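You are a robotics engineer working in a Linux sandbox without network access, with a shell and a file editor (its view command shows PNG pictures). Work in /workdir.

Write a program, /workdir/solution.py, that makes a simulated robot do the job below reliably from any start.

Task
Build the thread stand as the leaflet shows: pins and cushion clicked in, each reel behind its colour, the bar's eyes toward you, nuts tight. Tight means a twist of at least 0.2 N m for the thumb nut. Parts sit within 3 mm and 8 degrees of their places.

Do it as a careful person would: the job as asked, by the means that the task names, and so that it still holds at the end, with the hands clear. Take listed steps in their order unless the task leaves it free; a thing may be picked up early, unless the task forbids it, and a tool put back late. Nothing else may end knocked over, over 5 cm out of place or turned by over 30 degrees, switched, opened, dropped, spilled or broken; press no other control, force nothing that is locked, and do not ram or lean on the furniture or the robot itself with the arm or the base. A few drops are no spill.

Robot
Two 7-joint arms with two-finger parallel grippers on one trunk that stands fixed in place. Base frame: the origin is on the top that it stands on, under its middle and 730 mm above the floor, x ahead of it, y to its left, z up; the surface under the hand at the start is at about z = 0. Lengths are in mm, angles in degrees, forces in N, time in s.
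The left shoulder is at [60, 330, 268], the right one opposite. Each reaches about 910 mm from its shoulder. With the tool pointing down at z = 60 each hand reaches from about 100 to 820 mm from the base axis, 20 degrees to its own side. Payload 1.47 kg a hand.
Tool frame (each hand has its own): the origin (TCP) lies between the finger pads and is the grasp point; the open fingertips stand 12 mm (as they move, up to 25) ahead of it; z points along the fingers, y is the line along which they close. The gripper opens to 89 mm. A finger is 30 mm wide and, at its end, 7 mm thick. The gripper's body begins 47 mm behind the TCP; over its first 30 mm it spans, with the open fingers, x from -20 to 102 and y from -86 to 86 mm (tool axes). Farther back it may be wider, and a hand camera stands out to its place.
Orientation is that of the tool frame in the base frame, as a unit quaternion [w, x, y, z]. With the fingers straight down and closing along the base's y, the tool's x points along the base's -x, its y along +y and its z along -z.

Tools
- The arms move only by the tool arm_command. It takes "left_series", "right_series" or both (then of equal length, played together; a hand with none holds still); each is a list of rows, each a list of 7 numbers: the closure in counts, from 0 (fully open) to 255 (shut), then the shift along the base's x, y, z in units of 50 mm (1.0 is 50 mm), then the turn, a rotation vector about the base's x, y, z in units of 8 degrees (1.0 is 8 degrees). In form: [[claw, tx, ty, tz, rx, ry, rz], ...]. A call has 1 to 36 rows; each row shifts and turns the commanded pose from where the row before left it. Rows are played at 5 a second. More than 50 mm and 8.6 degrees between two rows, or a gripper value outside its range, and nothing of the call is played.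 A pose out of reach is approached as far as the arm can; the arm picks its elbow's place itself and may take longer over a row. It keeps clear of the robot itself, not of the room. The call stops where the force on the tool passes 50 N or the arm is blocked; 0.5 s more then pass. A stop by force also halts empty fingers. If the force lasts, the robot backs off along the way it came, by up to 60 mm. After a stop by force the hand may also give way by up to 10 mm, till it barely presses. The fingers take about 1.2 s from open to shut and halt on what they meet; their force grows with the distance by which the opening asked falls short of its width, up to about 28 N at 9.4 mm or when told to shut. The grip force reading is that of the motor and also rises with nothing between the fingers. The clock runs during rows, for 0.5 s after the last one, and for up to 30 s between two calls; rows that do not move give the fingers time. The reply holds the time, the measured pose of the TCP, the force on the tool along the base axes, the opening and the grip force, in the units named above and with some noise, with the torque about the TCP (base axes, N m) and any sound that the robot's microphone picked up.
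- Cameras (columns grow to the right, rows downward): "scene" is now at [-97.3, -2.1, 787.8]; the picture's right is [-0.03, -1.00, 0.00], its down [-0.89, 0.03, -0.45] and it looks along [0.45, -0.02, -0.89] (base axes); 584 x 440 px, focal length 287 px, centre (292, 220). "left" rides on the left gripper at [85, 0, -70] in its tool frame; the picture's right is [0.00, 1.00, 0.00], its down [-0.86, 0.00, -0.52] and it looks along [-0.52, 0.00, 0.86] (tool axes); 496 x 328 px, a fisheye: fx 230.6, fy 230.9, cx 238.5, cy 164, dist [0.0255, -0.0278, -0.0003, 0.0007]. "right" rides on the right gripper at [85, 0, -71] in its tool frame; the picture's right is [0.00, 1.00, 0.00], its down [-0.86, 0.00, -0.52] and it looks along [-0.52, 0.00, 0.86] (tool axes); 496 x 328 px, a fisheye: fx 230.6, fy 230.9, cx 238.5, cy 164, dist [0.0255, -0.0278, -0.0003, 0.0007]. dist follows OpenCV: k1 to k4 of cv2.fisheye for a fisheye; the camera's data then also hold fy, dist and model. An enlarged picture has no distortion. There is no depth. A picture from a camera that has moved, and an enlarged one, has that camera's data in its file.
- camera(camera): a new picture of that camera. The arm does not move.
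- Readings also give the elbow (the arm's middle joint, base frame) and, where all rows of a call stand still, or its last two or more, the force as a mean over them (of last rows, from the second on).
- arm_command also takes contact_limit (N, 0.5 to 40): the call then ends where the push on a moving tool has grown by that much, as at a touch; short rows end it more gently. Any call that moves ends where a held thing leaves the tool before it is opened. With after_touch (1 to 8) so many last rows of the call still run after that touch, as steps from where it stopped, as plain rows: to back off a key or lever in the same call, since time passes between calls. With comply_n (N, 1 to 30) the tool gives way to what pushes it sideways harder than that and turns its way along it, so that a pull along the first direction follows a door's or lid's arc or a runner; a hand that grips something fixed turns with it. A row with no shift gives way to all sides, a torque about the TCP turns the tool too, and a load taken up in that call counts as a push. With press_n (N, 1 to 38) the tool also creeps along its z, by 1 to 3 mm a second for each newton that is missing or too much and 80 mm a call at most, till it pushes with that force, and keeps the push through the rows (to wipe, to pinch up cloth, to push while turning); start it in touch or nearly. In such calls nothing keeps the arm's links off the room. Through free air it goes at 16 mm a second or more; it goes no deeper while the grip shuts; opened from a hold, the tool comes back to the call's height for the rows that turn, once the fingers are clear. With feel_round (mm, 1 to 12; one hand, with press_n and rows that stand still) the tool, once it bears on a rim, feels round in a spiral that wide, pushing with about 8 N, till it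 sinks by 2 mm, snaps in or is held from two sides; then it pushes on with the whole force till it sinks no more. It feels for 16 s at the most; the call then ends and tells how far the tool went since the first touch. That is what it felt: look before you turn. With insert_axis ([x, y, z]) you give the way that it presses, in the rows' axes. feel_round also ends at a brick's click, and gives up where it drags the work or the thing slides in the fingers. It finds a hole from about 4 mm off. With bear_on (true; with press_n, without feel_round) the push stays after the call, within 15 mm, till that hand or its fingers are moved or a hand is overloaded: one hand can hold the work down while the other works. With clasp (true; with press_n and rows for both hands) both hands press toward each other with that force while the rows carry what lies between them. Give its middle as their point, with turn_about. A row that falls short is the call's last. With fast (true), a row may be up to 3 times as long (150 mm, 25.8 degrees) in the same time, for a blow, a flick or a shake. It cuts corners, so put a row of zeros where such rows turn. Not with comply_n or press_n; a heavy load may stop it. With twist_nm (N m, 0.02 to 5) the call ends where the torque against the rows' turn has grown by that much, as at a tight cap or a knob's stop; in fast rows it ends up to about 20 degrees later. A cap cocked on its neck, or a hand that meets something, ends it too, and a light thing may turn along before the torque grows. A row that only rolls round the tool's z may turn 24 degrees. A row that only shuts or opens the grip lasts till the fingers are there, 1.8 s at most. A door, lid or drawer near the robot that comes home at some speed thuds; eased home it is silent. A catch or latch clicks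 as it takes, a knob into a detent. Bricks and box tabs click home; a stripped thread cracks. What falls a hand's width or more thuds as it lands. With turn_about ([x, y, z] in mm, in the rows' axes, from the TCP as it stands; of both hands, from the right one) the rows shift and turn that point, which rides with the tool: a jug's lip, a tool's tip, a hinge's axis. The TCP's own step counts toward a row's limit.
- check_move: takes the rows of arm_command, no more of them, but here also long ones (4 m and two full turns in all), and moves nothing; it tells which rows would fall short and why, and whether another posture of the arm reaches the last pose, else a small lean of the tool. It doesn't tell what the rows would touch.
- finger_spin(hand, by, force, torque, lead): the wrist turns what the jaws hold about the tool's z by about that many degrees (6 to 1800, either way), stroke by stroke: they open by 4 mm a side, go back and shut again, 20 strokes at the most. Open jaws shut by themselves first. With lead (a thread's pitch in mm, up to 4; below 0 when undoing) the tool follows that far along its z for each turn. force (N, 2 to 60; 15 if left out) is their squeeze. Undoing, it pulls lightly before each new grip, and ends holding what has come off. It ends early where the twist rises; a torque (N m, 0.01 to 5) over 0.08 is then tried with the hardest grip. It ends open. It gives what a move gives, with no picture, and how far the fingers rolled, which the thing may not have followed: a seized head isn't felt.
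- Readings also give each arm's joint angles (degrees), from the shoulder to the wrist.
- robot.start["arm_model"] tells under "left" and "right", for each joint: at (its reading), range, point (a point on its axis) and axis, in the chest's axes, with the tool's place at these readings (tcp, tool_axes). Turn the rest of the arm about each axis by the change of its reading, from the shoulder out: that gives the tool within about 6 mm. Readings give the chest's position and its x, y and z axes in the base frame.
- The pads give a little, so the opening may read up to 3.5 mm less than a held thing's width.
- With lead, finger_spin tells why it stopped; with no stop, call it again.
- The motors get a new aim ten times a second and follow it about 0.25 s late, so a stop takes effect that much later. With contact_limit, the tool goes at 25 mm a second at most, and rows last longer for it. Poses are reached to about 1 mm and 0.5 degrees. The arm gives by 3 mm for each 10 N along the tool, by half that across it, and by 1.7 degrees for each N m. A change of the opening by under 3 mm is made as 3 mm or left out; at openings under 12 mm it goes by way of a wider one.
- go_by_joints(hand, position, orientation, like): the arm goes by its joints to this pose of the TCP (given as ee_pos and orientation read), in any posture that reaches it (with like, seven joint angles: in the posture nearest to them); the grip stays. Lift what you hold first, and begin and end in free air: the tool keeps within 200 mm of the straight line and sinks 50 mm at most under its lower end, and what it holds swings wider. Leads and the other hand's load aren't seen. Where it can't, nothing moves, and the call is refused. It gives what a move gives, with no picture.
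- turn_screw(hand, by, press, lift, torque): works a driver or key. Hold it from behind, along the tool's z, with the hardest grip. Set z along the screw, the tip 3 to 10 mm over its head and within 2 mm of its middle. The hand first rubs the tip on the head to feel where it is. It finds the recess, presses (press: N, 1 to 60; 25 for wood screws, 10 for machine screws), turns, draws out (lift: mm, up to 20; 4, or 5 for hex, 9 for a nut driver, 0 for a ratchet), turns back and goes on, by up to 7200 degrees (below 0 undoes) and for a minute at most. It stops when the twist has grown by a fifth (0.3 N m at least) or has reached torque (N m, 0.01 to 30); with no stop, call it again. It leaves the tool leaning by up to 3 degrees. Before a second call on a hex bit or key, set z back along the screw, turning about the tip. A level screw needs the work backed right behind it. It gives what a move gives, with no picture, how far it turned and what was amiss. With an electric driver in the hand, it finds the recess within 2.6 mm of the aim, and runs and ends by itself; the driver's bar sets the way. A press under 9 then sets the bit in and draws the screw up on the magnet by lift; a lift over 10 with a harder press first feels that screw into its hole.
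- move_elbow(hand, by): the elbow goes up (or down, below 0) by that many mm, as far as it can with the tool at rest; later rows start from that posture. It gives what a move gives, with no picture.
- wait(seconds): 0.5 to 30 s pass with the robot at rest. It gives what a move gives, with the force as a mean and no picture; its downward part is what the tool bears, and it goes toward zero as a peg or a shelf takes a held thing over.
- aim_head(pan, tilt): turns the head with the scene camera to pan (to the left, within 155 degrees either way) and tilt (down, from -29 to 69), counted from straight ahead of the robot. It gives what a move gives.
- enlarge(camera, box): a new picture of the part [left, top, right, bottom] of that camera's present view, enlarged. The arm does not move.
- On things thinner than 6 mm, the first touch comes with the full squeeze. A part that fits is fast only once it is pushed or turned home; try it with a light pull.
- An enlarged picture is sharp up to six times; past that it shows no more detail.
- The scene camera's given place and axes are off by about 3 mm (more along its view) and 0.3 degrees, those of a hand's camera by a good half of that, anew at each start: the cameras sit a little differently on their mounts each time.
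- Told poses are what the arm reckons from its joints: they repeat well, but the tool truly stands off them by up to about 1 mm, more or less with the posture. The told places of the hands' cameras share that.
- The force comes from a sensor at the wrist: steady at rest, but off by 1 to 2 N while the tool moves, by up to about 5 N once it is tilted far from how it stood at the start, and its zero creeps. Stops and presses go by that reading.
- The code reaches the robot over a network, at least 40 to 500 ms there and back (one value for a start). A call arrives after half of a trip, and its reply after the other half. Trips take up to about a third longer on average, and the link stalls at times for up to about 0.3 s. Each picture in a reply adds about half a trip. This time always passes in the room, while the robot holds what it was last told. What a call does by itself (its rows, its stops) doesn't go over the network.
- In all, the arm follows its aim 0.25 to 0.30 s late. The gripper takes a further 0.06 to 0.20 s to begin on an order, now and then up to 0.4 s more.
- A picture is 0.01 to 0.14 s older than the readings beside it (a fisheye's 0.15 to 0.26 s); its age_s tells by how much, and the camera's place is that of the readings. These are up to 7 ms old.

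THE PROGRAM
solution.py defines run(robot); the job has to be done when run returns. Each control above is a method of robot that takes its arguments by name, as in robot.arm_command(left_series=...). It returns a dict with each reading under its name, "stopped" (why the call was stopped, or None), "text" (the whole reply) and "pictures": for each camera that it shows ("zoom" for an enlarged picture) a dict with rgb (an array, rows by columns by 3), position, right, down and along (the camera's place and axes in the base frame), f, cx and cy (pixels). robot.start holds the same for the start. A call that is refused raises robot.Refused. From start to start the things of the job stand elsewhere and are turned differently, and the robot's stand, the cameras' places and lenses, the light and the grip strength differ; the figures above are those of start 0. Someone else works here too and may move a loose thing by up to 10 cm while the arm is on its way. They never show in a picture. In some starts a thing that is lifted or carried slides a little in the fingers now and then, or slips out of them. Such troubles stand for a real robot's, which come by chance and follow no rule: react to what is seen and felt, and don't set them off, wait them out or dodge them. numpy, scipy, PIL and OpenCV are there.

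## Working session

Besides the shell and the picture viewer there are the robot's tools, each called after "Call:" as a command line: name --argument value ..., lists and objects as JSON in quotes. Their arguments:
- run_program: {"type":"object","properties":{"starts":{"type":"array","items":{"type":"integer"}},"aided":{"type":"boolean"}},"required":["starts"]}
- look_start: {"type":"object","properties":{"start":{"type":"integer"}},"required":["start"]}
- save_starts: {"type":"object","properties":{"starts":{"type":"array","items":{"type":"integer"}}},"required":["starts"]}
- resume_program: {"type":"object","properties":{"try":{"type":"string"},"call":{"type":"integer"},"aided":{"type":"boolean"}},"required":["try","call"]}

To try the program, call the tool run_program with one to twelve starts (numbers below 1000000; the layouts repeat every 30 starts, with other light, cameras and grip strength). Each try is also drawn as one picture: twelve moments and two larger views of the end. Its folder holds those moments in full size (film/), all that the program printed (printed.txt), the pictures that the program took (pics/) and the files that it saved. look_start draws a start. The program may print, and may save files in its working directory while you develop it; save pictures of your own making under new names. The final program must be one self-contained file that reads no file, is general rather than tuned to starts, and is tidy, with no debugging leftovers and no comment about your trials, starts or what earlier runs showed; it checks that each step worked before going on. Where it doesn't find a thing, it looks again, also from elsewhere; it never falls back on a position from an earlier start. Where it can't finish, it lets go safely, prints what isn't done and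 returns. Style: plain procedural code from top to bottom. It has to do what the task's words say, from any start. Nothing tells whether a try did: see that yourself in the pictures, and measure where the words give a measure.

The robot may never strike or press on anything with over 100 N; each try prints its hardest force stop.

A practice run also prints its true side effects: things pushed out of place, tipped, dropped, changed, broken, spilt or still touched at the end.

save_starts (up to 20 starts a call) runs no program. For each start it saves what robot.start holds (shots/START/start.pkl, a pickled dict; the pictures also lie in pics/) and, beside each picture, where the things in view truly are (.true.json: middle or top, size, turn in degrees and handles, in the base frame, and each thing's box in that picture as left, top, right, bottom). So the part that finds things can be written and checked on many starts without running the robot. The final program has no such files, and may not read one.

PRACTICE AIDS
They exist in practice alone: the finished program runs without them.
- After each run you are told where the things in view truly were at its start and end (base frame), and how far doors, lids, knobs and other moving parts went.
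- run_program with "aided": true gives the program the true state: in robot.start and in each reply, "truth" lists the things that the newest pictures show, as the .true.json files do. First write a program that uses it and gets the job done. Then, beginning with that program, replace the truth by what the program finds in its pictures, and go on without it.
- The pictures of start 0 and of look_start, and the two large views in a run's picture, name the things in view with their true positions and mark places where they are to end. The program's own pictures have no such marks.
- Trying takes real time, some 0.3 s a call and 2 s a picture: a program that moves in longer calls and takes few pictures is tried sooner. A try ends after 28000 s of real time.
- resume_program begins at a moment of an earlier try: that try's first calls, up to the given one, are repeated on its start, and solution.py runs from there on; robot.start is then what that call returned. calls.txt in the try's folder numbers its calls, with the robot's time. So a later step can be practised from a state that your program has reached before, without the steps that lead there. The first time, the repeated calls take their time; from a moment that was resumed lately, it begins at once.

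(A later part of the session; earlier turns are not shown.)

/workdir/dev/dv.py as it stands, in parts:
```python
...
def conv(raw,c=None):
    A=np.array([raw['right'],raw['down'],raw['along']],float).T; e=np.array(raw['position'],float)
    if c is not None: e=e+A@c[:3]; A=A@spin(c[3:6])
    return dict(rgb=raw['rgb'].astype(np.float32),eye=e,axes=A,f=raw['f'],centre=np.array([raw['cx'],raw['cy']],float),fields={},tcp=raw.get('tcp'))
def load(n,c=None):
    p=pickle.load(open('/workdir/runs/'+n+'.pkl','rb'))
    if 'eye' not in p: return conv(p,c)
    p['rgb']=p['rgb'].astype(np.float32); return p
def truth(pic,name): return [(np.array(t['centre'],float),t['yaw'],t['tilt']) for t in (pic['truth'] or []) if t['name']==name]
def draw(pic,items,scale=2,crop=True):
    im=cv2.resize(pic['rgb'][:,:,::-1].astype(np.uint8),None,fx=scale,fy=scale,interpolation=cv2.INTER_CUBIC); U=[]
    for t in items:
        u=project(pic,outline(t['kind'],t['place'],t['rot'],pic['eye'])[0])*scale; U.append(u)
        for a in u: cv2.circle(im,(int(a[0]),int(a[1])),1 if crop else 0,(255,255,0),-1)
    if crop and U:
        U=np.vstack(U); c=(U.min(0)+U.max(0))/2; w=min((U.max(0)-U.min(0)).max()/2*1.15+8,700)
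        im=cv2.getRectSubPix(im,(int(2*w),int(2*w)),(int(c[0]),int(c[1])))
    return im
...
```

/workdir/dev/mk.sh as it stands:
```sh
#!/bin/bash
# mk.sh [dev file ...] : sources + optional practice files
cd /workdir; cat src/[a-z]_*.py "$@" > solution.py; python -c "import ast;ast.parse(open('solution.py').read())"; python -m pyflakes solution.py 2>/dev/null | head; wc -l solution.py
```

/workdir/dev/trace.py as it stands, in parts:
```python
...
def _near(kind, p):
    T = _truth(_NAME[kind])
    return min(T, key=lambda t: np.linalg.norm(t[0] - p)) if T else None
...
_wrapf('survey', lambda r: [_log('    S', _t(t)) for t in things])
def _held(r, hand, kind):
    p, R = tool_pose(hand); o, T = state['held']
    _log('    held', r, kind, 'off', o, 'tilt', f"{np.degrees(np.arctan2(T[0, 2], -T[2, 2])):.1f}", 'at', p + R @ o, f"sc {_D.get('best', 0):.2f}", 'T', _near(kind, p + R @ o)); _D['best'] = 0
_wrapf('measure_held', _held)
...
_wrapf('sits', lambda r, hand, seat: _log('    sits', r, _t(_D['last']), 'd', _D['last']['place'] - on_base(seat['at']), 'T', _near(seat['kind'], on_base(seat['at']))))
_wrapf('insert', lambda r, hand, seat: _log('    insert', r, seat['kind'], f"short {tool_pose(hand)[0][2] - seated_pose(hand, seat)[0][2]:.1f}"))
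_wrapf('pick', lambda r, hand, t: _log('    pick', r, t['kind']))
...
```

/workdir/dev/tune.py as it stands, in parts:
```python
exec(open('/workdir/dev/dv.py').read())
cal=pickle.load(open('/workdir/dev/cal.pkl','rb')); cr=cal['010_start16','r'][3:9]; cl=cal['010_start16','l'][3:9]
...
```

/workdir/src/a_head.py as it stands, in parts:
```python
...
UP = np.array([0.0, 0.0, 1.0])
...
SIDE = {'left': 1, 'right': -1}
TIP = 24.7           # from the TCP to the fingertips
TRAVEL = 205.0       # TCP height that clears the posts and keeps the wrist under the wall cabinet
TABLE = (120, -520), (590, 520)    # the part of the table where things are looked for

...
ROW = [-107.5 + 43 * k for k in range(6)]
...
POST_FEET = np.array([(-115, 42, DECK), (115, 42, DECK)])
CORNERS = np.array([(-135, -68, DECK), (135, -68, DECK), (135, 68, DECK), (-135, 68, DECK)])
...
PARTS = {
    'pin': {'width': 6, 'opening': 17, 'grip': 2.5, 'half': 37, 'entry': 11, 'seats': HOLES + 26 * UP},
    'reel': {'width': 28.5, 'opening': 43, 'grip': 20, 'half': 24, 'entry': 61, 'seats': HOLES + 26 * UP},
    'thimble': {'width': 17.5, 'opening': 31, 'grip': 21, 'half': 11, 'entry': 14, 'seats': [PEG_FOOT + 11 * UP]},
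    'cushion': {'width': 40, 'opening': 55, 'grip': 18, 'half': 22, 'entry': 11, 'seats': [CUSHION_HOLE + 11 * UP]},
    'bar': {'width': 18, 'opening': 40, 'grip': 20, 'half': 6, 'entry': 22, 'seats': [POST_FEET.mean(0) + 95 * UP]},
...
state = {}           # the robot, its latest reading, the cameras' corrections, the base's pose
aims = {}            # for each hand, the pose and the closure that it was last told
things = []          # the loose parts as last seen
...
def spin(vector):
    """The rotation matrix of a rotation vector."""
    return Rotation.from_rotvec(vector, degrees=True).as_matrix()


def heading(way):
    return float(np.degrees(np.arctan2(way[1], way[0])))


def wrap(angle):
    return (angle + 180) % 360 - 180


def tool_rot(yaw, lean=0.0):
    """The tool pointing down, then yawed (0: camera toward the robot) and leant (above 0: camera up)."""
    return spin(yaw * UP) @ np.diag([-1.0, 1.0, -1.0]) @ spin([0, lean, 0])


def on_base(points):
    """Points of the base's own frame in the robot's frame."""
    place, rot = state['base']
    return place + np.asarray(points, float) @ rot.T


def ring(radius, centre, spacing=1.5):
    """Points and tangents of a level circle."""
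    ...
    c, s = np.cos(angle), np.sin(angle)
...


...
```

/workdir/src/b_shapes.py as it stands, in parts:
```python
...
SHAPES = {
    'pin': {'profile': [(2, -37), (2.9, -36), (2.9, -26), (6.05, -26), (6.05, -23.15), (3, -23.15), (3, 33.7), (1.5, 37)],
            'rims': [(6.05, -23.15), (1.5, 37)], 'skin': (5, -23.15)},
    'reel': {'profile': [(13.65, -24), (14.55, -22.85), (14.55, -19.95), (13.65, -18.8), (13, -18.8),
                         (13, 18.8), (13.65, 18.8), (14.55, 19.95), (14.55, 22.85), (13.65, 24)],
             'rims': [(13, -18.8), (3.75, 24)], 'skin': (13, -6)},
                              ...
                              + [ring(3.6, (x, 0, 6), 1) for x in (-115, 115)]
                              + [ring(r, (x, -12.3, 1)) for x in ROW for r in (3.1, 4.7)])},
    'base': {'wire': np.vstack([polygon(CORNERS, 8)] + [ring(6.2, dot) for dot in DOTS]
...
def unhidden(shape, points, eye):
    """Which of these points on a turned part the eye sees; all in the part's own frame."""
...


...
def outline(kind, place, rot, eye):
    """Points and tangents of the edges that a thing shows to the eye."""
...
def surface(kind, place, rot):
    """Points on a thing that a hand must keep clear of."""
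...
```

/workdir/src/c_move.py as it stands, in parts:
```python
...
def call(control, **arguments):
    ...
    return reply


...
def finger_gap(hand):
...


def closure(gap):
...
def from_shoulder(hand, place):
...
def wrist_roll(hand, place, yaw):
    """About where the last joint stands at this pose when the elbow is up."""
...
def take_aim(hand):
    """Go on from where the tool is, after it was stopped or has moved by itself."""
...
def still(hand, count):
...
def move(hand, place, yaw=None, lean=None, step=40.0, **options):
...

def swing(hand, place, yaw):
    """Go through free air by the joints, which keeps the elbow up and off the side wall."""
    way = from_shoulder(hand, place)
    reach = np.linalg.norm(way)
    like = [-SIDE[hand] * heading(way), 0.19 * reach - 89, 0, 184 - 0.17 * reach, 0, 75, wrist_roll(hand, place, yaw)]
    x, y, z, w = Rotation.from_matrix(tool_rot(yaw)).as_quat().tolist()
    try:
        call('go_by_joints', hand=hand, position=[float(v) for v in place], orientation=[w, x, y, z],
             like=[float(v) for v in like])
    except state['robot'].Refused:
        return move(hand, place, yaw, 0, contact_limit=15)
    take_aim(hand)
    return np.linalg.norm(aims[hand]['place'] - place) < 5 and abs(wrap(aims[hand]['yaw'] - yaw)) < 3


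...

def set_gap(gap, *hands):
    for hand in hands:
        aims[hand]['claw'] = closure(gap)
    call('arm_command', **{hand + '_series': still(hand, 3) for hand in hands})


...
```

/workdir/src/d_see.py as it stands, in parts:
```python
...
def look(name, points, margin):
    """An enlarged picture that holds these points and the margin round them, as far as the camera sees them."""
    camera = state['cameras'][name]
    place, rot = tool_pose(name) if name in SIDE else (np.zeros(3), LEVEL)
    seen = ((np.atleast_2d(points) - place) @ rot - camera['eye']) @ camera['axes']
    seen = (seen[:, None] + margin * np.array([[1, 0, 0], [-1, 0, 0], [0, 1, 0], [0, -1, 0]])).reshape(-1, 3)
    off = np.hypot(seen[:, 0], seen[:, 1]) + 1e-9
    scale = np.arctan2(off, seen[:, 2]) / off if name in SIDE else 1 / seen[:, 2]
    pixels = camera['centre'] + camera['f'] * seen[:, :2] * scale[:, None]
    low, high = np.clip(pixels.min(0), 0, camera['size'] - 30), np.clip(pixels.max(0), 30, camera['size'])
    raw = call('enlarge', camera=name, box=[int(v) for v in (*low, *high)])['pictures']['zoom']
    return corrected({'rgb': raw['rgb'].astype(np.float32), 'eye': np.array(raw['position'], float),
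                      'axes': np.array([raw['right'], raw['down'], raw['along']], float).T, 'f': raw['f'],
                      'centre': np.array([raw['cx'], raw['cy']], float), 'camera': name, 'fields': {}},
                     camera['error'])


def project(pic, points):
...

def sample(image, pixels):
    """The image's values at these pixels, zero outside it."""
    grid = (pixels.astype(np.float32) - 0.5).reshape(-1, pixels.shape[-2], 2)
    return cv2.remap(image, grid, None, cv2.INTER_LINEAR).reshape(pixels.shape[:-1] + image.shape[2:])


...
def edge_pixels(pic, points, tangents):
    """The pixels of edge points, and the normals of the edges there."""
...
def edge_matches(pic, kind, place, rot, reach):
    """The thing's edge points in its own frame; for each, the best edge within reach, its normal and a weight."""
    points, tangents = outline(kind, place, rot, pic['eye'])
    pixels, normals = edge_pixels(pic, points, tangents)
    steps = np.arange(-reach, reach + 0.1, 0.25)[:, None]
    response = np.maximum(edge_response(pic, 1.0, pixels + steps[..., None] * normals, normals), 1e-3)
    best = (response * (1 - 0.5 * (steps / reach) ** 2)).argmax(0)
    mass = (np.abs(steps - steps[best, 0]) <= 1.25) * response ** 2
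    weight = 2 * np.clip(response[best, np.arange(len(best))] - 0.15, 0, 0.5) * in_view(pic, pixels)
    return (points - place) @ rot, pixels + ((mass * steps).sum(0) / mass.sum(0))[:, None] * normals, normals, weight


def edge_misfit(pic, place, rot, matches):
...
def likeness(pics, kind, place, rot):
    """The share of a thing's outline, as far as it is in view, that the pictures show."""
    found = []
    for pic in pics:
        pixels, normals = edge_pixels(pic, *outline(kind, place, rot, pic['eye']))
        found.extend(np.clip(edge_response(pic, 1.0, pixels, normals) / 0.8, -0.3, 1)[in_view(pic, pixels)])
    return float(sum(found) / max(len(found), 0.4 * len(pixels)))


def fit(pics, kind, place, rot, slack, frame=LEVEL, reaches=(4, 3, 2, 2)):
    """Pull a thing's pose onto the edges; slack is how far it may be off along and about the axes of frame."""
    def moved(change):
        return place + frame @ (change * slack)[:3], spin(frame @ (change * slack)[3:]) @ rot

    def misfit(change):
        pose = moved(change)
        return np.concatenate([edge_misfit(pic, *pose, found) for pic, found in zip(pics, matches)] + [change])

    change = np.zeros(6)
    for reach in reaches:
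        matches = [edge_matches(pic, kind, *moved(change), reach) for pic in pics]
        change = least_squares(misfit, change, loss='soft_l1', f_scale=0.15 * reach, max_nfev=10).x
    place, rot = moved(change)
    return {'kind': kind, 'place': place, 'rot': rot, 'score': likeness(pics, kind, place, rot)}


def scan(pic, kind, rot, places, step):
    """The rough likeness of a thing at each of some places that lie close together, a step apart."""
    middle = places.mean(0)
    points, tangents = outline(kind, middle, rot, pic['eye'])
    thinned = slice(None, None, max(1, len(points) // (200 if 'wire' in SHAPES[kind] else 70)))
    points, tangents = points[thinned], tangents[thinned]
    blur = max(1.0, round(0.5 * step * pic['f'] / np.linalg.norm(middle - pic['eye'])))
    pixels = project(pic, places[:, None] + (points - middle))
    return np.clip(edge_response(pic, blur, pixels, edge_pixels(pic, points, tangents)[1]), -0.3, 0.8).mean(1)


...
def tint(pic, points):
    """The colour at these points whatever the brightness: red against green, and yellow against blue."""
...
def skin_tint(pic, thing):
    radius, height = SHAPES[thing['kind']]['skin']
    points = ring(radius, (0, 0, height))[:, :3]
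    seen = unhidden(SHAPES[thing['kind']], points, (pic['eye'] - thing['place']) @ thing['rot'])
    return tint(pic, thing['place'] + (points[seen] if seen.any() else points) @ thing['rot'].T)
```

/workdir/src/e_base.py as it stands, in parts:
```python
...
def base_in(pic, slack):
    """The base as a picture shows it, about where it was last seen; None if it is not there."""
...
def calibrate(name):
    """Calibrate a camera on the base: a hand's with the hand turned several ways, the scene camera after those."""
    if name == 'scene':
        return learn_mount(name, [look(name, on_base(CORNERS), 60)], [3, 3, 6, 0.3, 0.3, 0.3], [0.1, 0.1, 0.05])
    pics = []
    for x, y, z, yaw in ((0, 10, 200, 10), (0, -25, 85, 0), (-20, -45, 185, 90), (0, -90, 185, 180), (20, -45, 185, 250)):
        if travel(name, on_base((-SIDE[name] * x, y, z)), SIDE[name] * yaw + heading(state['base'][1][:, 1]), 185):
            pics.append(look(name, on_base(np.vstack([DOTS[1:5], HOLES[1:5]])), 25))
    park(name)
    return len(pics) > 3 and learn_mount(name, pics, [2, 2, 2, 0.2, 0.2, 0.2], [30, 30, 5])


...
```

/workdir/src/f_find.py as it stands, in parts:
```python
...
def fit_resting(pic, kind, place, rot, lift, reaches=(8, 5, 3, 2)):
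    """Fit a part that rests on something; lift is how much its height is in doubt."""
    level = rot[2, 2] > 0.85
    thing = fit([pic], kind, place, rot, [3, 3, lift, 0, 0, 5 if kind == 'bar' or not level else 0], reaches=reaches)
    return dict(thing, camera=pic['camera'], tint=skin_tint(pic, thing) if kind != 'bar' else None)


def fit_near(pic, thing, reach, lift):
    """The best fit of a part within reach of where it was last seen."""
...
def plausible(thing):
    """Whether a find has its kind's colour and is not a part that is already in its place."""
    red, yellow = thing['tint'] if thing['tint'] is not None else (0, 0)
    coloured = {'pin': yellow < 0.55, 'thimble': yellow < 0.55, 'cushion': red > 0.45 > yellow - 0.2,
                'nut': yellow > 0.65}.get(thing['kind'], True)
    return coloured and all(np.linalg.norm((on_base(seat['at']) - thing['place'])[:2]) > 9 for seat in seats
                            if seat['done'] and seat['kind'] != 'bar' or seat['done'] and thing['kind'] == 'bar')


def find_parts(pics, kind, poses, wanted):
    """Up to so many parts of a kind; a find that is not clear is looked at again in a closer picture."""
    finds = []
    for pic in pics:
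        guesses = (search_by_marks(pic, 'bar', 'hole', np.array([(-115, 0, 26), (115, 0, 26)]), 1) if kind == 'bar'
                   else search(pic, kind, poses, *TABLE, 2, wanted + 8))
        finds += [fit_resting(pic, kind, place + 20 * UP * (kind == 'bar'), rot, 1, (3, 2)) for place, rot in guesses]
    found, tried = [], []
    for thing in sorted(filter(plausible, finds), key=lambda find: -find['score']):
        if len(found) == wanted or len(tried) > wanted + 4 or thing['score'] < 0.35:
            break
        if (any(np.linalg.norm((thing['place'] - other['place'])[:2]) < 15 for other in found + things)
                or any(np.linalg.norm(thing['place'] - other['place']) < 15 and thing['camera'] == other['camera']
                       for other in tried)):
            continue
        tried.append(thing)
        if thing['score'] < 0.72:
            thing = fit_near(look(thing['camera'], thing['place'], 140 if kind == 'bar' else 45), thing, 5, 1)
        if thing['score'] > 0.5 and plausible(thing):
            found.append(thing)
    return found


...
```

View /workdir/pics/o.png

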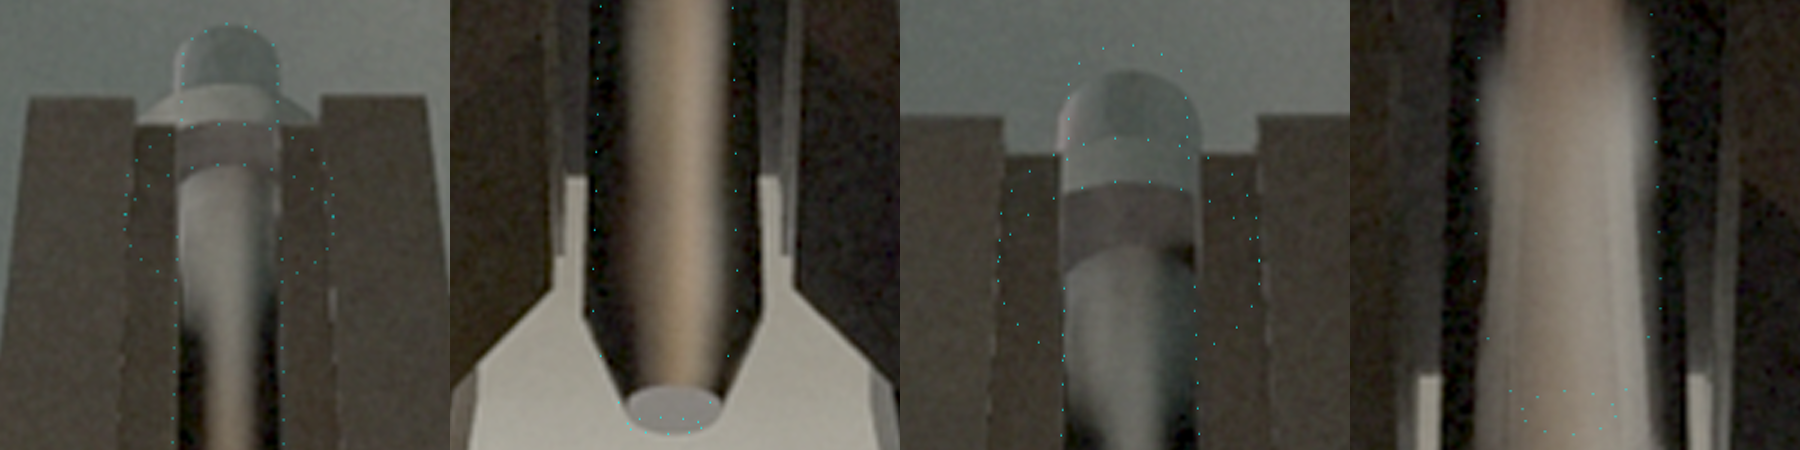

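```bash
cd /workdir && tail -1 runs/017_start0/log.txt && python - <<'E'
s=open('src/d_see.py').read()
s=s.replace("""'camera': name, 'fields': {}},
                     camera['error'])""","""'camera': name, 'fields': {},
                      'fingers': (place, rot, finger_gap(name)) if name in SIDE else None}, camera['error'])""")
s=s.replace('''def sample(image''','''def open_outline(pic, kind, place, rot):
    """A thing's outline without what the fingers of the camera's own hand hide or touch."""
    points, tangents = outline(kind, place, rot, pic['eye'])
    seen = np.ones(len(points), bool)
    if pic['fingers']:
        tcp, axes, gap = pic['fingers']
        eye, ends = (pic['eye'] - tcp) @ axes, (points - tcp) @ axes
        for x in (15, 5, -5, -15):
            share = np.minimum((eye[0] - x) / np.maximum(eye[0] - ends[:, 0], 1e-3), 1)
            across, y, z = (eye + share[:, None] * (ends - eye)).T
            out = np.abs(y) - gap / 2
            seen &= (across > 15.5) | (z > TIP) | (out < -0.5) | (out > np.interp(z, [-40, 2, 3], [45, 17, 7]))
    return (points[seen], tangents[seen]) if seen.sum() > 5 else (points, tangents)


def sample(image''')
s=s.replace("points, tangents = outline(kind, place, rot, pic['eye'])\n    pixels, normals","points, tangents = open_outline(pic, kind, place, rot)\n    pixels, normals")
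s=s.replace("edge_pixels(pic, *outline(kind, place, rot, pic['eye']))","edge_pixels(pic, *open_outline(pic, kind, place, rot))")
s=s.replace("points, tangents = outline(kind, middle, rot, pic['eye'])","points, tangents = open_outline(pic, kind, middle, rot)")
s=s.replace('''        return np.concatenate([edge_misfit(pic, *pose, found) for pic, found in zip(pics, matches)] + [change])
''','''        off = np.concatenate([edge_misfit(pic, *pose, found) for pic, found in zip(pics, matches)])
        return np.concatenate([off / (1 + (off / (0.15 * reach)) ** 2) ** 0.25, change])
''')
s=s.replace("least_squares(misfit, change, loss='soft_l1', f_scale=0.15 * reach, max_nfev=10).x","least_squares(misfit, change, max_nfev=10).x")
open('src/d_see.py','w').write(s)

s=open('src/c_move.py').read()
a=s.index('def swing'); b=s.index('def set_gap')
s=s[:a]+'''def swing(hand, place, yaw, lean=0.0):
    """Go through free air by the joints, which keeps the elbow up and off the side wall."""
    rot = tool_rot(yaw, lean)
    way = from_shoulder(hand, place - WRIST * rot[:, 2])
    reach = np.linalg.norm(way)
    like = [-SIDE[hand] * heading(way), 0.19 * reach - 89, 0, 184 - 0.17 * reach, 0, 75, wrist_roll(hand, place, yaw)]
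    try:
        call('go_by_joints', hand=hand, position=[float(v) for v in place], like=[float(v) for v in like],
             orientation=np.roll(Rotation.from_matrix(rot).as_quat(), 1).tolist())
    except state['robot'].Refused:
        return False
    take_aim(hand)
    return np.linalg.norm(aims[hand]['place'] - place) < 5 and abs(wrap(aims[hand]['yaw'] - yaw)) < 3


def rise(hand, height):
    place = aims[hand]['place']
    return place[2] > height - 5 or move(hand, [*place[:2], height])


def travel(hand, place, yaw, lean=0.0, height=TRAVEL):
    """Up, across and down."""
    above = np.array([*place[:2], max(height, place[2])])
    return (rise(hand, height) and swing(hand, above, yaw, lean)
            and (place[2] >= height or move(hand, place, aims[hand]['yaw'] + wrap(yaw - aims[hand]['yaw']), lean)))


def settle(hand):
    """Take out what the tool stands off its aim."""
    for _ in range(2):
        place, rot = tool_pose(hand)
        miss = aims[hand]['place'] - place
        turn = Rotation.from_matrix(aims[hand]['rot'] @ rot.T).as_rotvec(degrees=True)
        if np.linalg.norm(miss[:2]) < 0.7 and np.abs(turn).max() < 0.3:
            return
        row = [aims[hand]['claw']] + (0.8 * miss / 50).tolist() + (0.8 * turn / 8).tolist()
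        call('arm_command', **{hand + '_series': [row] + still(hand, 2)})


'''+s[b:]
open('src/c_move.py','w').write(s)
s=open('src/a_head.py').read()
s=s.replace("TRAVEL = 205.0 ","WRIST = 240.0        # from the TCP back to the wrist\nFOLDED = 232.0       # how near to its shoulder the wrist of a low hand can come\nTRAVEL = 205.0 ")
s=s.replace("'grip': 2.5,","'grip': 4,")
open('src/a_head.py','w').write(s)
s=open('src/e_base.py').read()
s=s.replace("heading(state['base'][1][:, 1]), 185):","heading(state['base'][1][:, 1]), 0, 185):")
open('src/e_base.py','w').write(s)
s=open('src/f_find.py').read()
s=s.replace("rot, 1, (3, 2)) for","rot, 0, (3, 2)) for").replace("thing, 5, 1)","thing, 5, 0)")
s=s.replace("if thing['score'] > 0.5 and plausible(thing)","if thing['score'] > (0.4 if kind == 'bar' else 0.58) and plausible(thing)")
s=s.replace('''    return dict(thing, camera=pic['camera'], tint=skin_tint(pic, thing) if kind != 'bar' else None)
''','''    sight = (pic['eye'] - thing['place']) @ thing['rot']
    return dict(thing, camera=pic['camera'], tint=skin_tint(pic, thing), end_on=np.hypot(*sight[:2]) < 0.27 * abs(sight[2]))
''')
s=s.replace('''    red, yellow = thing['tint'] if thing['tint'] is not None else (0, 0)
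''','''    red, yellow = thing['tint']
''').replace("'nut': yellow > 0.65}.get(thing['kind'], True)","'nut': yellow > 0.65, 'reel': not thing['end_on'], 'bar': True}[thing['kind']]")
open('src/f_find.py','w').write(s)
s=open('src/d_see.py').read()
s=s.replace('''    radius, height = SHAPES[thing['kind']]['skin']
    points = ring(radius, (0, 0, height))[:, :3]
    seen = unhidden(SHAPES[thing['kind']], points, (pic['eye'] - thing['place']) @ thing['rot'])
    return tint(pic, thing['place'] + (points[seen] if seen.any() else points) @ thing['rot'].T)
''','''    shape = SHAPES[thing['kind']]
    points = ring(shape['skin'][0], (0, 0, shape['skin'][1]))[:, :3]
    if 'profile' in shape:
        seen = unhidden(shape, points, (pic['eye'] - thing['place']) @ thing['rot'])
        points = points[seen] if seen.any() else points
    return tint(pic, thing['place'] + points @ thing['rot'].T)
''')
open('src/d_see.py','w').write(s)
s=open('src/b_shapes.py').read()
s=s.replace("for x in ROW for r in (3.1, 4.7)])},","for x in ROW for r in (3.1, 4.7)]), 'skin': (5, 6)},")
open('src/b_shapes.py','w').write(s)
E
cat > src/g_hand.py <<'E'
# ---------------------------------------------------------------- room for the hand

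def obstacles(without=None):
    """Points on the robot's own columns, on the base, on the parts that sit on it and on the loose parts."""
    place, rot = state['base']
    return np.vstack([ring(radius, (x, y, z), 12)[:, :3] for x, y, radius in COLUMNS for z in range(20, 400, 40)]
                     + [surface('base', place, rot)]
                     + [surface(seat['kind'], on_base(seat['at']), rot) for seat in seats if seat['done']]
                     + [surface(thing['kind'], thing['place'], thing['rot']) for thing in things if thing is not without])


def clearance(points, place, rot, gap):
    """How far these points stay from the fingers, their brackets, the gripper's body, the camera and the wrist."""
    x, y, z = ((points - place) @ rot).T
    boxes = [(-15, 15, gap / 2 + 7, TIP), (-15, 15, gap / 2 + 17, TIP - 22),
             (-20, 20, max(50, gap / 2 + 42), TIP - 59), (-20, 102, 50, -47), (-55, 102, 60, -90)]
    return min(np.max([back - x, x - front, np.abs(y) - side, z - end], axis=0).min() for back, front, side, end in boxes)


def roomiest(hand, poses, gap, points):
    """Of these poses (place, yaw, lean), the one that leaves most room on the way down and suits the arm best."""
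    def merit(pose):
        place, yaw, lean = pose
        rot = tool_rot(yaw, lean)
        roll = abs(wrap(wrist_roll(hand, place, yaw) - 10))
        cramped = max(0, FOLDED - 8 - np.linalg.norm(from_shoulder(hand, place - WRIST * rot[:, 2])))
        balked = sum(max(0, 1 - abs(wrap(2 * (yaw - other))) / 90) + (abs(wrap(yaw - other)) < 40) for other in state['balked'])
        room = min(clearance(points, place + up * UP, rot, gap) for up in (0, 25, 50))
        return min(room, 9) - 0.01 * roll - 0.5 * max(roll - 135, 0) - 0.2 * abs(lean) - cramped - 5 * balked

    return max(poses, key=merit)


# ---------------------------------------------------------------- taking a part

def holds(hand, kind):
    return abs(finger_gap(hand) - PARTS[kind]['width'] + 1) < 3.2


def grip_pose(hand, thing, yaw):
    """The pose that takes an upright part with this yaw; near the shoulder it leans, so that the arm can fold to it."""
    way = from_shoulder(hand, thing['place'])
    outward = np.cos(np.radians(yaw + 180 - heading(way)))
    lean = float(np.clip(-max(0, FOLDED - np.linalg.norm(way)) / 4.6 / outward, -23, 23))
    tips = thing['place'] + (PARTS[thing['kind']]['grip'] - TIP) * UP
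    return tips - tool_rot(yaw, lean) @ [-0.3 * lean, 0, TIP], yaw, lean


def best_grip(hand, thing):
    """The roomiest grip; for the bar, the one that leaves the wrist within its range at both ends of the way."""
    if thing['kind'] != 'bar':
        poses = [grip_pose(hand, thing, yaw) for yaw in range(0, 360, 6)]
        return roomiest(hand, poses, PARTS[thing['kind']]['opening'], obstacles(thing))
    ends = (thing['place'], heading(thing['rot'][:, 0])), (state['base'][0], heading(state['base'][1][:, 0]))
    flip = min((0, 180), key=lambda flip: max(abs(wrap(wrist_roll(hand, place, yaw + flip) - 5)) for place, yaw in ends))
    return grip_pose(hand, thing, ends[0][1] + flip)


def look_closely(hand, thing):
    """Hover over a part and find it in the hand's camera. True if it is there."""
    kind, part = thing['kind'], PARTS[thing['kind']]
    for _ in range(3):
        place, yaw, lean = best_grip(hand, thing)
        if not travel(hand, place + (part['half'] + TIP - part['grip'] + (65 if kind == 'bar' else 22)) * UP, yaw, lean):
            state['balked'].append(yaw)
            return False
        span = 115 * thing['rot'][:, 0] if kind == 'bar' else 0.6 * part['half'] * UP
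        found = fit_near(look(hand, [thing['place'] - span, thing['place'] + span], 36), thing, 20, 3)
        if found['score'] < 0.4:
            return False
        moved = np.linalg.norm((found['place'] - thing['place'])[:2])
        thing.update(place=found['place'], rot=found['rot'])
        if moved < 8:
            return True
    return False


def pick(hand, thing):
    """Take an upright part and lift it. True if the hand holds it."""
    kind, part = thing['kind'], PARTS[thing['kind']]
    set_gap(part['opening'], hand)
    if not look_closely(hand, thing):
        return False
    yaw = aims[hand]['yaw']
    if kind == 'bar':
        yaw += wrap(2 * (heading(thing['rot'][:, 0]) - yaw)) / 2
    place, yaw, lean = grip_pose(hand, thing, yaw)
    move(hand, place + (part['half'] + TIP - part['grip'] + 10) * UP, yaw, lean)
    settle(hand)
    if not move(hand, place, contact_limit=4):
        if tool_pose(hand)[0][2] > place[2] + 6.5:
            state['balked'].append(yaw)
            return False
        move(hand, aims[hand]['place'] + UP)
    set_gap(0, hand)
    place, rot = tool_pose(hand)
    state['held'] = (thing['place'] - place) @ rot * [1, 0, 1], rot.T @ thing['rot']
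    state['taken'] = thing['place'], yaw
    if holds(hand, kind) and move(hand, aims[hand]['place'] + 14 * UP, contact_limit=8) and holds(hand, kind):
        things[:] = [other for other in things if other is not thing]
        return True
    state['balked'].append(yaw)
    set_gap(part['opening'], hand)
    return False


# ---------------------------------------------------------------- placing a part

def measure_held(hand, kind, knocked):
    """Find how the part sits between the fingers: it may have slid, and tilted if it was knocked. True if it was seen."""
    place, rot = tool_pose(hand)
    offset, turn = state['held']
    half = PARTS[kind]['half']
    ends = [(-115, 0, 0), (90, 0, 0)] if kind == 'bar' else [(0, 0, -half), (0, 0, 0.7 * half)]
    pic = look(hand, place + (offset + np.array(ends) @ turn.T) @ rot.T, 28)
    middle = place + rot @ offset
    shifts = np.array([(x, 0, z) for x in np.arange(-8, 8.1, 0.7) for z in np.arange(-6, 22.1, 0.7)]) @ rot.T
    guesses = [(middle, rot @ turn)]
    for tilt in (0, -5, 5, -10, 10, -16, 16) if knocked else (0,):
        tilted = rot @ spin([0, tilt, 0]) @ turn
        guesses.append((middle + shifts[scan(pic, kind, tilted, middle + shifts, 0.7).argmax()], tilted))
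    slack = [2, 0.5, 2, 0, 2 if knocked else 0.3, 0.3 * (kind == 'bar')]
    best = max((fit([pic], kind, *guess, slack, rot, (6, 4, 3, 2)) for guess in guesses),
               key=lambda found: found['score'] - 0.004 * np.linalg.norm(found['place'] - middle))
    if best['score'] > 0.3:
        state['held'] = (best['place'] - place) @ rot, rot.T @ best['rot']
    return best['score'] > 0.3


def measure_base(hand, seat):
    """Find the base in the hand's camera. True if it is about where it was."""
    found = base_in(look(hand, on_base(np.vstack([CORNERS * [0.8, 1, 1], seat['at']])), 10), [3, 3, 1.5, 0, 0, 1])
    if found is None:
        return False
    moved = np.linalg.norm(found['place'] - state['base'][0])
    state['base'] = found['place'], found['rot']
    return moved < 10


def seated_pose(kind, middle, yaw):
    """The pose with about this yaw that puts the held part upright with its middle there."""
    offset, turn = state['held']
    lean = float(np.clip(np.degrees(np.arctan2(turn[0, 2], -turn[2, 2])), -28, 28))
    if kind == 'bar':
        yaw += wrap(heading(state['base'][1][:, 0]) - heading(tool_rot(yaw, lean) @ turn[:, 0]))
    half = PARTS[kind]['half']
    return middle - half * UP - tool_rot(yaw, lean) @ (offset - half * turn[:, 2]), yaw, lean


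def bring(hand, seat, knocked):
    """Carry the part over its seat and line it up there by the hand's camera. True if it is lined up."""
    kind, part = seat['kind'], PARTS[seat['kind']]
    poses = [seated_pose(kind, on_base(seat['at']), yaw) for yaw in range(0, 360, 6)]
    place, yaw, lean = roomiest(hand, poses, part['opening'], obstacles())
    if not (travel(hand, place + (part['entry'] + 28) * UP, yaw, lean) and holds(hand, kind)
            and measure_base(hand, seat) and measure_held(hand, kind, knocked)):
        state['balked'].append(yaw)
        return False
    place, yaw, lean = seated_pose(kind, on_base(seat['at']), aims[hand]['yaw'])
    move(hand, place + (part['entry'] + 4) * UP, yaw, lean, contact_limit=4)
    settle(hand)
    return holds(hand, kind)


def feel_in(hand, force):
    """Feel round for the hole and press."""
    call('arm_command', **{hand + '_series': still(hand, 3)}, press_n=force, feel_round=4, insert_axis=[0, 0, -1])
    take_aim(hand)


def insert(hand, seat):
    """Lower the part into its seat. True if it went in."""
    kind, part = seat['kind'], PARTS[seat['kind']]
    place = seated_pose(kind, on_base(seat['at']), aims[hand]['yaw'])[0]
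    state['clicked'] = False
    move(hand, place - 3 * UP, contact_limit=3)
    if kind in ('pin', 'cushion'):
        feel_in(hand, 28)
        return state['clicked']
    if tool_pose(hand)[0][2] - place[2] > part['entry'] - 2.2:
        feel_in(hand, 8)
    return tool_pose(hand)[0][2] - place[2] < part['entry'] - 2.2


def screw_down(hand):
    """Turn the nut till it is tight. True if the twist has risen to what was asked."""
    for _ in range(7):
        stopped = call('finger_spin', hand=hand, by=1800, force=20, torque=0.3, lead=1.0)['stopped']
        if stopped:
            break
    aims[hand]['claw'] = closure(finger_gap(hand))
    take_aim(hand)
    return 'torque asked' in str(stopped)


def sits(hand, seat):
    """Whether the hand's camera shows the part in its seat."""
    kind, place = seat['kind'], on_base(seat['at'])
    half = PARTS[kind]['half']
    ends = on_base(POST_FEET + 95 * UP) if kind == 'bar' else [place - half * UP, place + half * UP]
    thing = fit([look(hand, ends, 24)], kind, place, state['base'][1], [1, 1, 2, 0, 0, 0.5 * (kind == 'bar')],
                reaches=(8, 5, 3, 2))
    return thing['score'] > 0.35 and np.linalg.norm(thing['place'] - place) < 3


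def put_back(hand, kind):
    """Set a held part down where it was taken."""
    place, yaw, lean = seated_pose(kind, *state['taken'])
    if travel(hand, place + 35 * UP, yaw, lean):
        move(hand, place - 2 * UP, contact_limit=3)
    set_gap(PARTS[kind]['opening'], hand)


def place_part(hand, seat):
    """Put the held part in its seat and let go. True if it sits there."""
    kind, part = seat['kind'], PARTS[seat['kind']]
    knocked, state['balked'] = False, []
    for _ in range(4):
        if bring(hand, seat, knocked):
            if insert(hand, seat):
                fast = kind != 'nut' or screw_down(hand)
                set_gap(part['opening'], hand)
                rise(hand, seat['at'][2] + part['half'] + TIP + 20)
                return sits(hand, seat) and fast
            knocked = True
        if not holds(hand, kind):
            return False
    put_back(hand, kind)
    return False


E
python - <<'E'
s=open('src/a_head.py').read()
s=s.replace("TABLE = (120","COLUMNS = [(0, 0, 40), (60, 330, 70), (60, -330, 70)]    # the robot's mast and shoulders: x, y, radius\nTABLE = (120")
open('src/a_head.py','w').write(s)
s=open('dev/trace.py').read()
s=s.replace("def _held(r, hand, kind):","def _held(r, hand, kind, knocked):").replace("'at', p + R @ o, f\"sc {_D.get('best', 0):.2f}\", 'T', _near(kind, p + R @ o))","f\"lean {aims[hand]['lean']:.1f} sc {_D.get('best', 0):.2f}\", 'Toff', (_near(kind, p + R @ o) or [p])[0] @ R - p @ R, 'Ttilt', (_near(kind, p + R @ o) or [0, 0, None])[2])")
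s=s.replace("seated_pose(hand, seat)[0][2]","seated_pose(seat['kind'], on_base(seat['at']), aims[hand]['yaw'])[0][2]")
open('dev/trace.py','w').write(s)
s=open('dev/dv.py').read()
s=s.replace("    p['rgb']=p['rgb'].astype(np.float32); return p","    p['rgb']=p['rgb'].astype(np.float32); n=p['name']; p.setdefault('camera',n); p.setdefault('fingers',(*p['tcp'][n],p['gap'][n]) if n in SIDE else None); return p").replace("fields={},tcp","fields={},fingers=None,camera='scene',tcp")
s=s.replace("project(pic,outline(t['kind'],t['place'],t['rot'],pic['eye'])[0])","project(pic,open_outline(pic,t['kind'],t['place'],t['rot'])[0])")
open('dev/dv.py','w').write(s)
E
cat > /tmp/a.py <<'E'
exec(open('/workdir/dev/dv.py').read())
import os
state['reading']={}
for i in range(40,140):
    if not os.path.exists(f'/workdir/runs/017_start0/p{i:03d}.pkl'): break
    p=load(f'017_start0/p{i:03d}')
    if p['name']!='right' or p['gap']['right']>8: continue
    place,rot=p['tcp']['right']; state['base']=p['base']
    if p['f']<450 and i%2:
        b=base_in(p,[3,3,1.5,0,0,1]); print(i,'base',b and (b['place'],round(b['score'],2))); continue
    T=min(truth(p,'reel pin'),key=lambda t:np.linalg.norm(t[0]-place)); off=(T[0]-place)@rot
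    tool_pose=lambda h:(place,rot); look=lambda *a:p
    for kn in (False,True):
        state['held']=(np.array([0,0,7.8 if off[2]<20 else 30]),rot.T); r=measure_held('right','pin',kn); o,R=state['held']
        print(i,kn,r,o,round(np.degrees(np.arctan2(R[0,2],-R[2,2])),1),round(likeness([p],'pin',place+rot@o,rot@R),2),'true',off,T[2])
E
python /tmp/a.py | head -50
```

```text
real 1239.525202035904 cpu 180.451589069
64 False True [ 1.44 -0.88 31.11] -0.1 0.55 true [ 1.77  0.07 33.2 ] 1
64 True True [-8.16 -0.64 36.16] -16.4 0.59 true [ 1.77  0.07 33.2 ] 1
65 False True [-0.11 -0.89 31.98] -0.0 0.42 true [ 2.18  0.98 33.2 ] 1
65 True True [-8.1  -0.73 38.55] -11.5 0.58 true [ 2.18  0.98 33.2 ] 1
66 False True [-7.99 -0.65 31.14] -0.1 0.56 true [-0.3   0.42 31.7 ] 18
66 True True [-8.71 -0.73 41.28] 16.7 0.6 true [-0.3   0.42 31.7 ] 18
67 False True [-7.86 -0.56 31.15] -0.1 0.44 true [-0.3   0.42 31.7 ] 18
67 True True [-7.02 -0.3  35.91] 10.5 0.5 true [-0.3   0.42 31.7 ] 18
68 False False [ 0  0 30] -0.2 0.09 true [-6.    0.64 23.72] 71
68 True True [-8.26 -0.34 37.42] 10.0 0.4 true [-6.    0.64 23.72] 71
69 False False [ 0  0 30] -0.2 0.1 true [-6.    0.64 23.72] 71
69 True True [-8.44 -0.54 37.53] 9.9 0.32 true [-6.    0.64 23.72] 71
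70 False False [ 0  0 30] -0.1 0.11 true [-5.36  0.41 23.51] 71
70 True True [-8.9  -0.54 39.02] 10.2 0.39 true [-5.36  0.41 23.51] 71
71 False False [ 0  0 30] -0.1 0.1 true [-5.36  0.41 23.51] 71
71 True True [-8.34 -0.37 37.5 ] 9.7 0.34 true [-5.36  0.41 23.51] 71
99 base (array([247.59, -16.54,   0.81]), 0.75)
100 False True [ 1.96 -0.93  6.85] 0.1 0.56 true [2.68 0.65 7.71] 0
100 True True [ 0.76 -0.93  7.79] -1.2 0.58 true [2.68 0.65 7.71] 0
101 base (array([247.9 , -16.65,   0.76]), 0.74)
102 False True [-0.65 -0.19  7.74] -0.2 0.34 true [2.97 0.18 6.19] 4
102 True True [-0.21 -0.17  7.96] 1.6 0.46 true [2.97 0.18 6.19] 4
103 base (array([248.3 , -16.34,   0.72]), 0.77)
104 False False [0.  0.  7.8] -0.0 0.0 true [7.38 0.35 6.39] 22
104 True True [-7.11 -0.85 17.58] 15.0 0.6 true [7.38 0.35 6.39] 22
105 base (array([248.28, -16.58,   0.72]), 0.74)
106 False True [-6.48 -0.44 24.62] 0.0 0.31 true [6.82 0.58 5.11] 24
106 True True [-7.72 -0.57 17.35] 15.3 0.49 true [6.82 0.58 5.11] 24
124 False True [-0.37 -1.1   7.08] 0.0 0.58 true [-0.15  0.19  8.2 ] 0
124 True True [-0.77 -1.01  7.41] -0.3 0.53 true [-0.15  0.19  8.2 ] 0
125 False True [-0.15 -1.18  6.89] 0.0 0.59 true [-0.15  0.19  8.2 ] 0
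125 True True [-0.71 -1.15  7.3 ] -0.5 0.6 true [-0.15  0.19  8.2 ] 0
126 False True [-0.38  0.87  8.12] -0.3 0.35 true [4.07 0.19 7.37] 21
126 True True [-7.8  -0.85 16.74] 14.6 0.6 true [4.07 0.19 7.37] 21
127 False False [0.  0.  7.8] -0.4 0.01 true [4.07 0.19 7.37] 21
127 True True [-7.84 -0.93 17.09] 14.4 0.64 true [4.07 0.19 7.37] 21
128 False False [0.  0.  7.8] -0.0 0.0 true [ 6.45 -0.    7.1 ] 29
128 True True [-4.92 -0.25 27.72] 9.6 0.38 true [ 6.45 -0.    7.1 ] 29
129 False False [0.  0.  7.8] -0.0 -0.03 true [ 6.45 -0.    7.1 ] 29
129 True False [0.  0.  7.8] -0.0 -0.03 true [ 6.45 -0.    7.1 ] 29
130 False False [0.  0.  7.8] 0.1 -0.02 true [5.2  0.64 7.2 ] 27
130 True True [-1.75 -0.03  2.09] -16.4 0.38 true [5.2  0.64 7.2 ] 27
131 False False [0.  0.  7.8] 0.1 0.02 true [5.2  0.64 7.2 ] 27
131 True True [-7.03 -0.47 27.13] 5.1 0.34 true [5.2  0.64 7.2 ] 27
```

```bash
cd /workdir && dev/mk.sh dev/wrap.py dev/trace.py
```

```text
1079 solution.py
```

Call:
run_program --starts '[0,16]' --aided true

```text
start 0: the program ran to its end; ended at 245 s after 114 calls; force stops 0; side effects: none; picture: runs/018_start0/film.png
truly, at the start (base frame, mm): thread stand base middle [254.0, 7.0, 64.0], turned 82.0 degrees; cotton reel middle [275.0, 224.0, 30.0], turned 4.0 degrees; cotton reel middle [210.0, 283.0, 30.0], turned 4.0 degrees; cotton reel middle [335.0, 228.0, 30.0], turned 4.0 degrees; cotton reel middle [215.0, 219.0, 30.0], turned 4.0 degrees; cotton reel middle [330.0, 292.0, 30.0], turned 4.0 degrees; cotton reel middle [270.0, 287.0, 30.0], turned 4.0 degrees; thimble middle [316.0, -376.0, 11.0], turned 131.0 degrees; guide bar middle [305.0, -220.0, 20.0], turned 0.0 degrees; reel pin middle [200.0, -265.0, 45.0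], turned 0.0 degrees; reel pin middle [200.0, -310.0, 45.0], turned 0.0 degrees; reel pin middle [235.0, -265.0, 45.0], turned 0.0 degrees; reel pin middle [235.0, -310.0, 45.0], turned 0.0 degrees; reel pin middle [270.0, -265.0, 45.0], turned 0.0 degrees; reel pin middle [270.0, -310.0, 45.0], turned 0.0 degrees; pin cushion middle [319.0, -288.0, 30.0], turned 0.0 degrees
truly, at the end (base frame, mm): thread stand base middle [243.0, -11.0, 64.0], turned -87.0 degrees; cotton reel middle [275.0, 224.0, 30.0], turned 4.0 degrees; cotton reel middle [210.0, 283.0, 30.0], turned 4.0 degrees; cotton reel middle [335.0, 228.0, 30.0], turned 4.0 degrees; cotton reel middle [215.0, 219.0, 30.0], turned 4.0 degrees; cotton reel middle [330.0, 292.0, 30.0], turned 4.0 degrees; cotton reel middle [270.0, 287.0, 30.0], turned 4.0 degrees; thimble middle [316.0, -376.0, 11.0], turned 131.0 degrees; guide bar middle [305.0, -220.0, 20.0], turned 0.0 degrees; reel pin middle [200.0, -265.0, 45.0], turned 0.0 degrees; reel pin middle [200.0, -310.0, 45.0], turned 0.0 degrees; reel pin middle [235.0, -265.0, 45.0], turned 0.0 degrees; reel pin middle [235.0, -310.0, 45.0], turned 0.0 degrees; reel pin middle [270.0, -265.0, 45.0], turned 0.0 degrees; reel pin middle [270.0, -310.0, 45.0], turned 0.0 degrees; pin cushion middle [319.0, -288.0, 30.0], turned 0.0 degrees
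Not done: pin, pin, pin, pin, pin, pin, reel, reel, reel, reel, reel, reel, thimble, cushion, bar, nut, nut

start 16: the program ran to its end; ended at 127 s after 84 calls; force stops 0; side effects: none; picture: runs/018_start16/film.png
truly, at the start (base frame, mm): thread stand base middle [352.0, 6.0, 64.0], turned -98.0 degrees; cotton reel middle [375.0, 223.0, 30.0], turned 0.0 degrees; cotton reel middle [315.0, 287.0, 30.0], turned 0.0 degrees; cotton reel middle [435.0, 223.0, 30.0], turned 0.0 degrees; cotton reel middle [315.0, 223.0, 30.0], turned 0.0 degrees; cotton reel middle [435.0, 287.0, 30.0], turned 0.0 degrees; cotton reel middle [375.0, 287.0, 30.0], turned 0.0 degrees; thimble middle [392.0, -391.0, 11.0], turned 108.0 degrees; guide bar middle [405.0, -220.0, 20.0], turned 0.0 degrees; reel pin middle [300.0, -265.0, 45.0], turned 0.0 degrees; reel pin middle [300.0, -310.0, 45.0], turned 0.0 degrees; reel pin middle [335.0, -265.0, 45.0], turned 0.0 degrees; reel pin middle [335.0, -310.0, 45.0], turned 0.0 degrees; reel pin middle [370.0, -265.0, 45.0], turned 0.0 degrees; reel pin middle [370.0, -310.0, 45.0], turned 0.0 degrees; pin cushion middle [419.0, -288.0, 30.0], turned 0.0 degrees
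truly, at the end (base frame, mm): thread stand base middle [352.0, 6.0, 64.0], turned -98.0 degrees; cotton reel middle [375.0, 223.0, 30.0], turned 0.0 degrees; cotton reel middle [315.0, 287.0, 30.0], turned 0.0 degrees; cotton reel middle [435.0, 223.0, 30.0], turned 0.0 degrees; cotton reel middle [315.0, 223.0, 30.0], turned 0.0 degrees; cotton reel middle [435.0, 287.0, 30.0], turned 0.0 degrees; cotton reel middle [375.0, 287.0, 30.0], turned 0.0 degrees; thimble middle [392.0, -391.0, 11.0], turned 108.0 degrees; guide bar middle [405.0, -220.0, 20.0], turned 0.0 degrees; reel pin middle [300.0, -265.0, 45.0], turned 0.0 degrees; reel pin middle [300.0, -310.0, 45.0], turned 0.0 degrees; reel pin middle [335.0, -265.0, 45.0], turned 0.0 degrees; reel pin middle [335.0, -310.0, 45.0], turned 0.0 degrees; reel pin middle [370.0, -265.0, 45.0], turned 0.0 degrees; reel pin middle [370.0, -310.0, 45.0], turned 0.0 degrees; pin cushion middle [419.0, -288.0, 30.0], turned 0.0 degrees
Not done: pin, pin, pin, pin, pin, pin, reel, reel, reel, reel, reel, reel, thimble, cushion, bar, nut, nut
```

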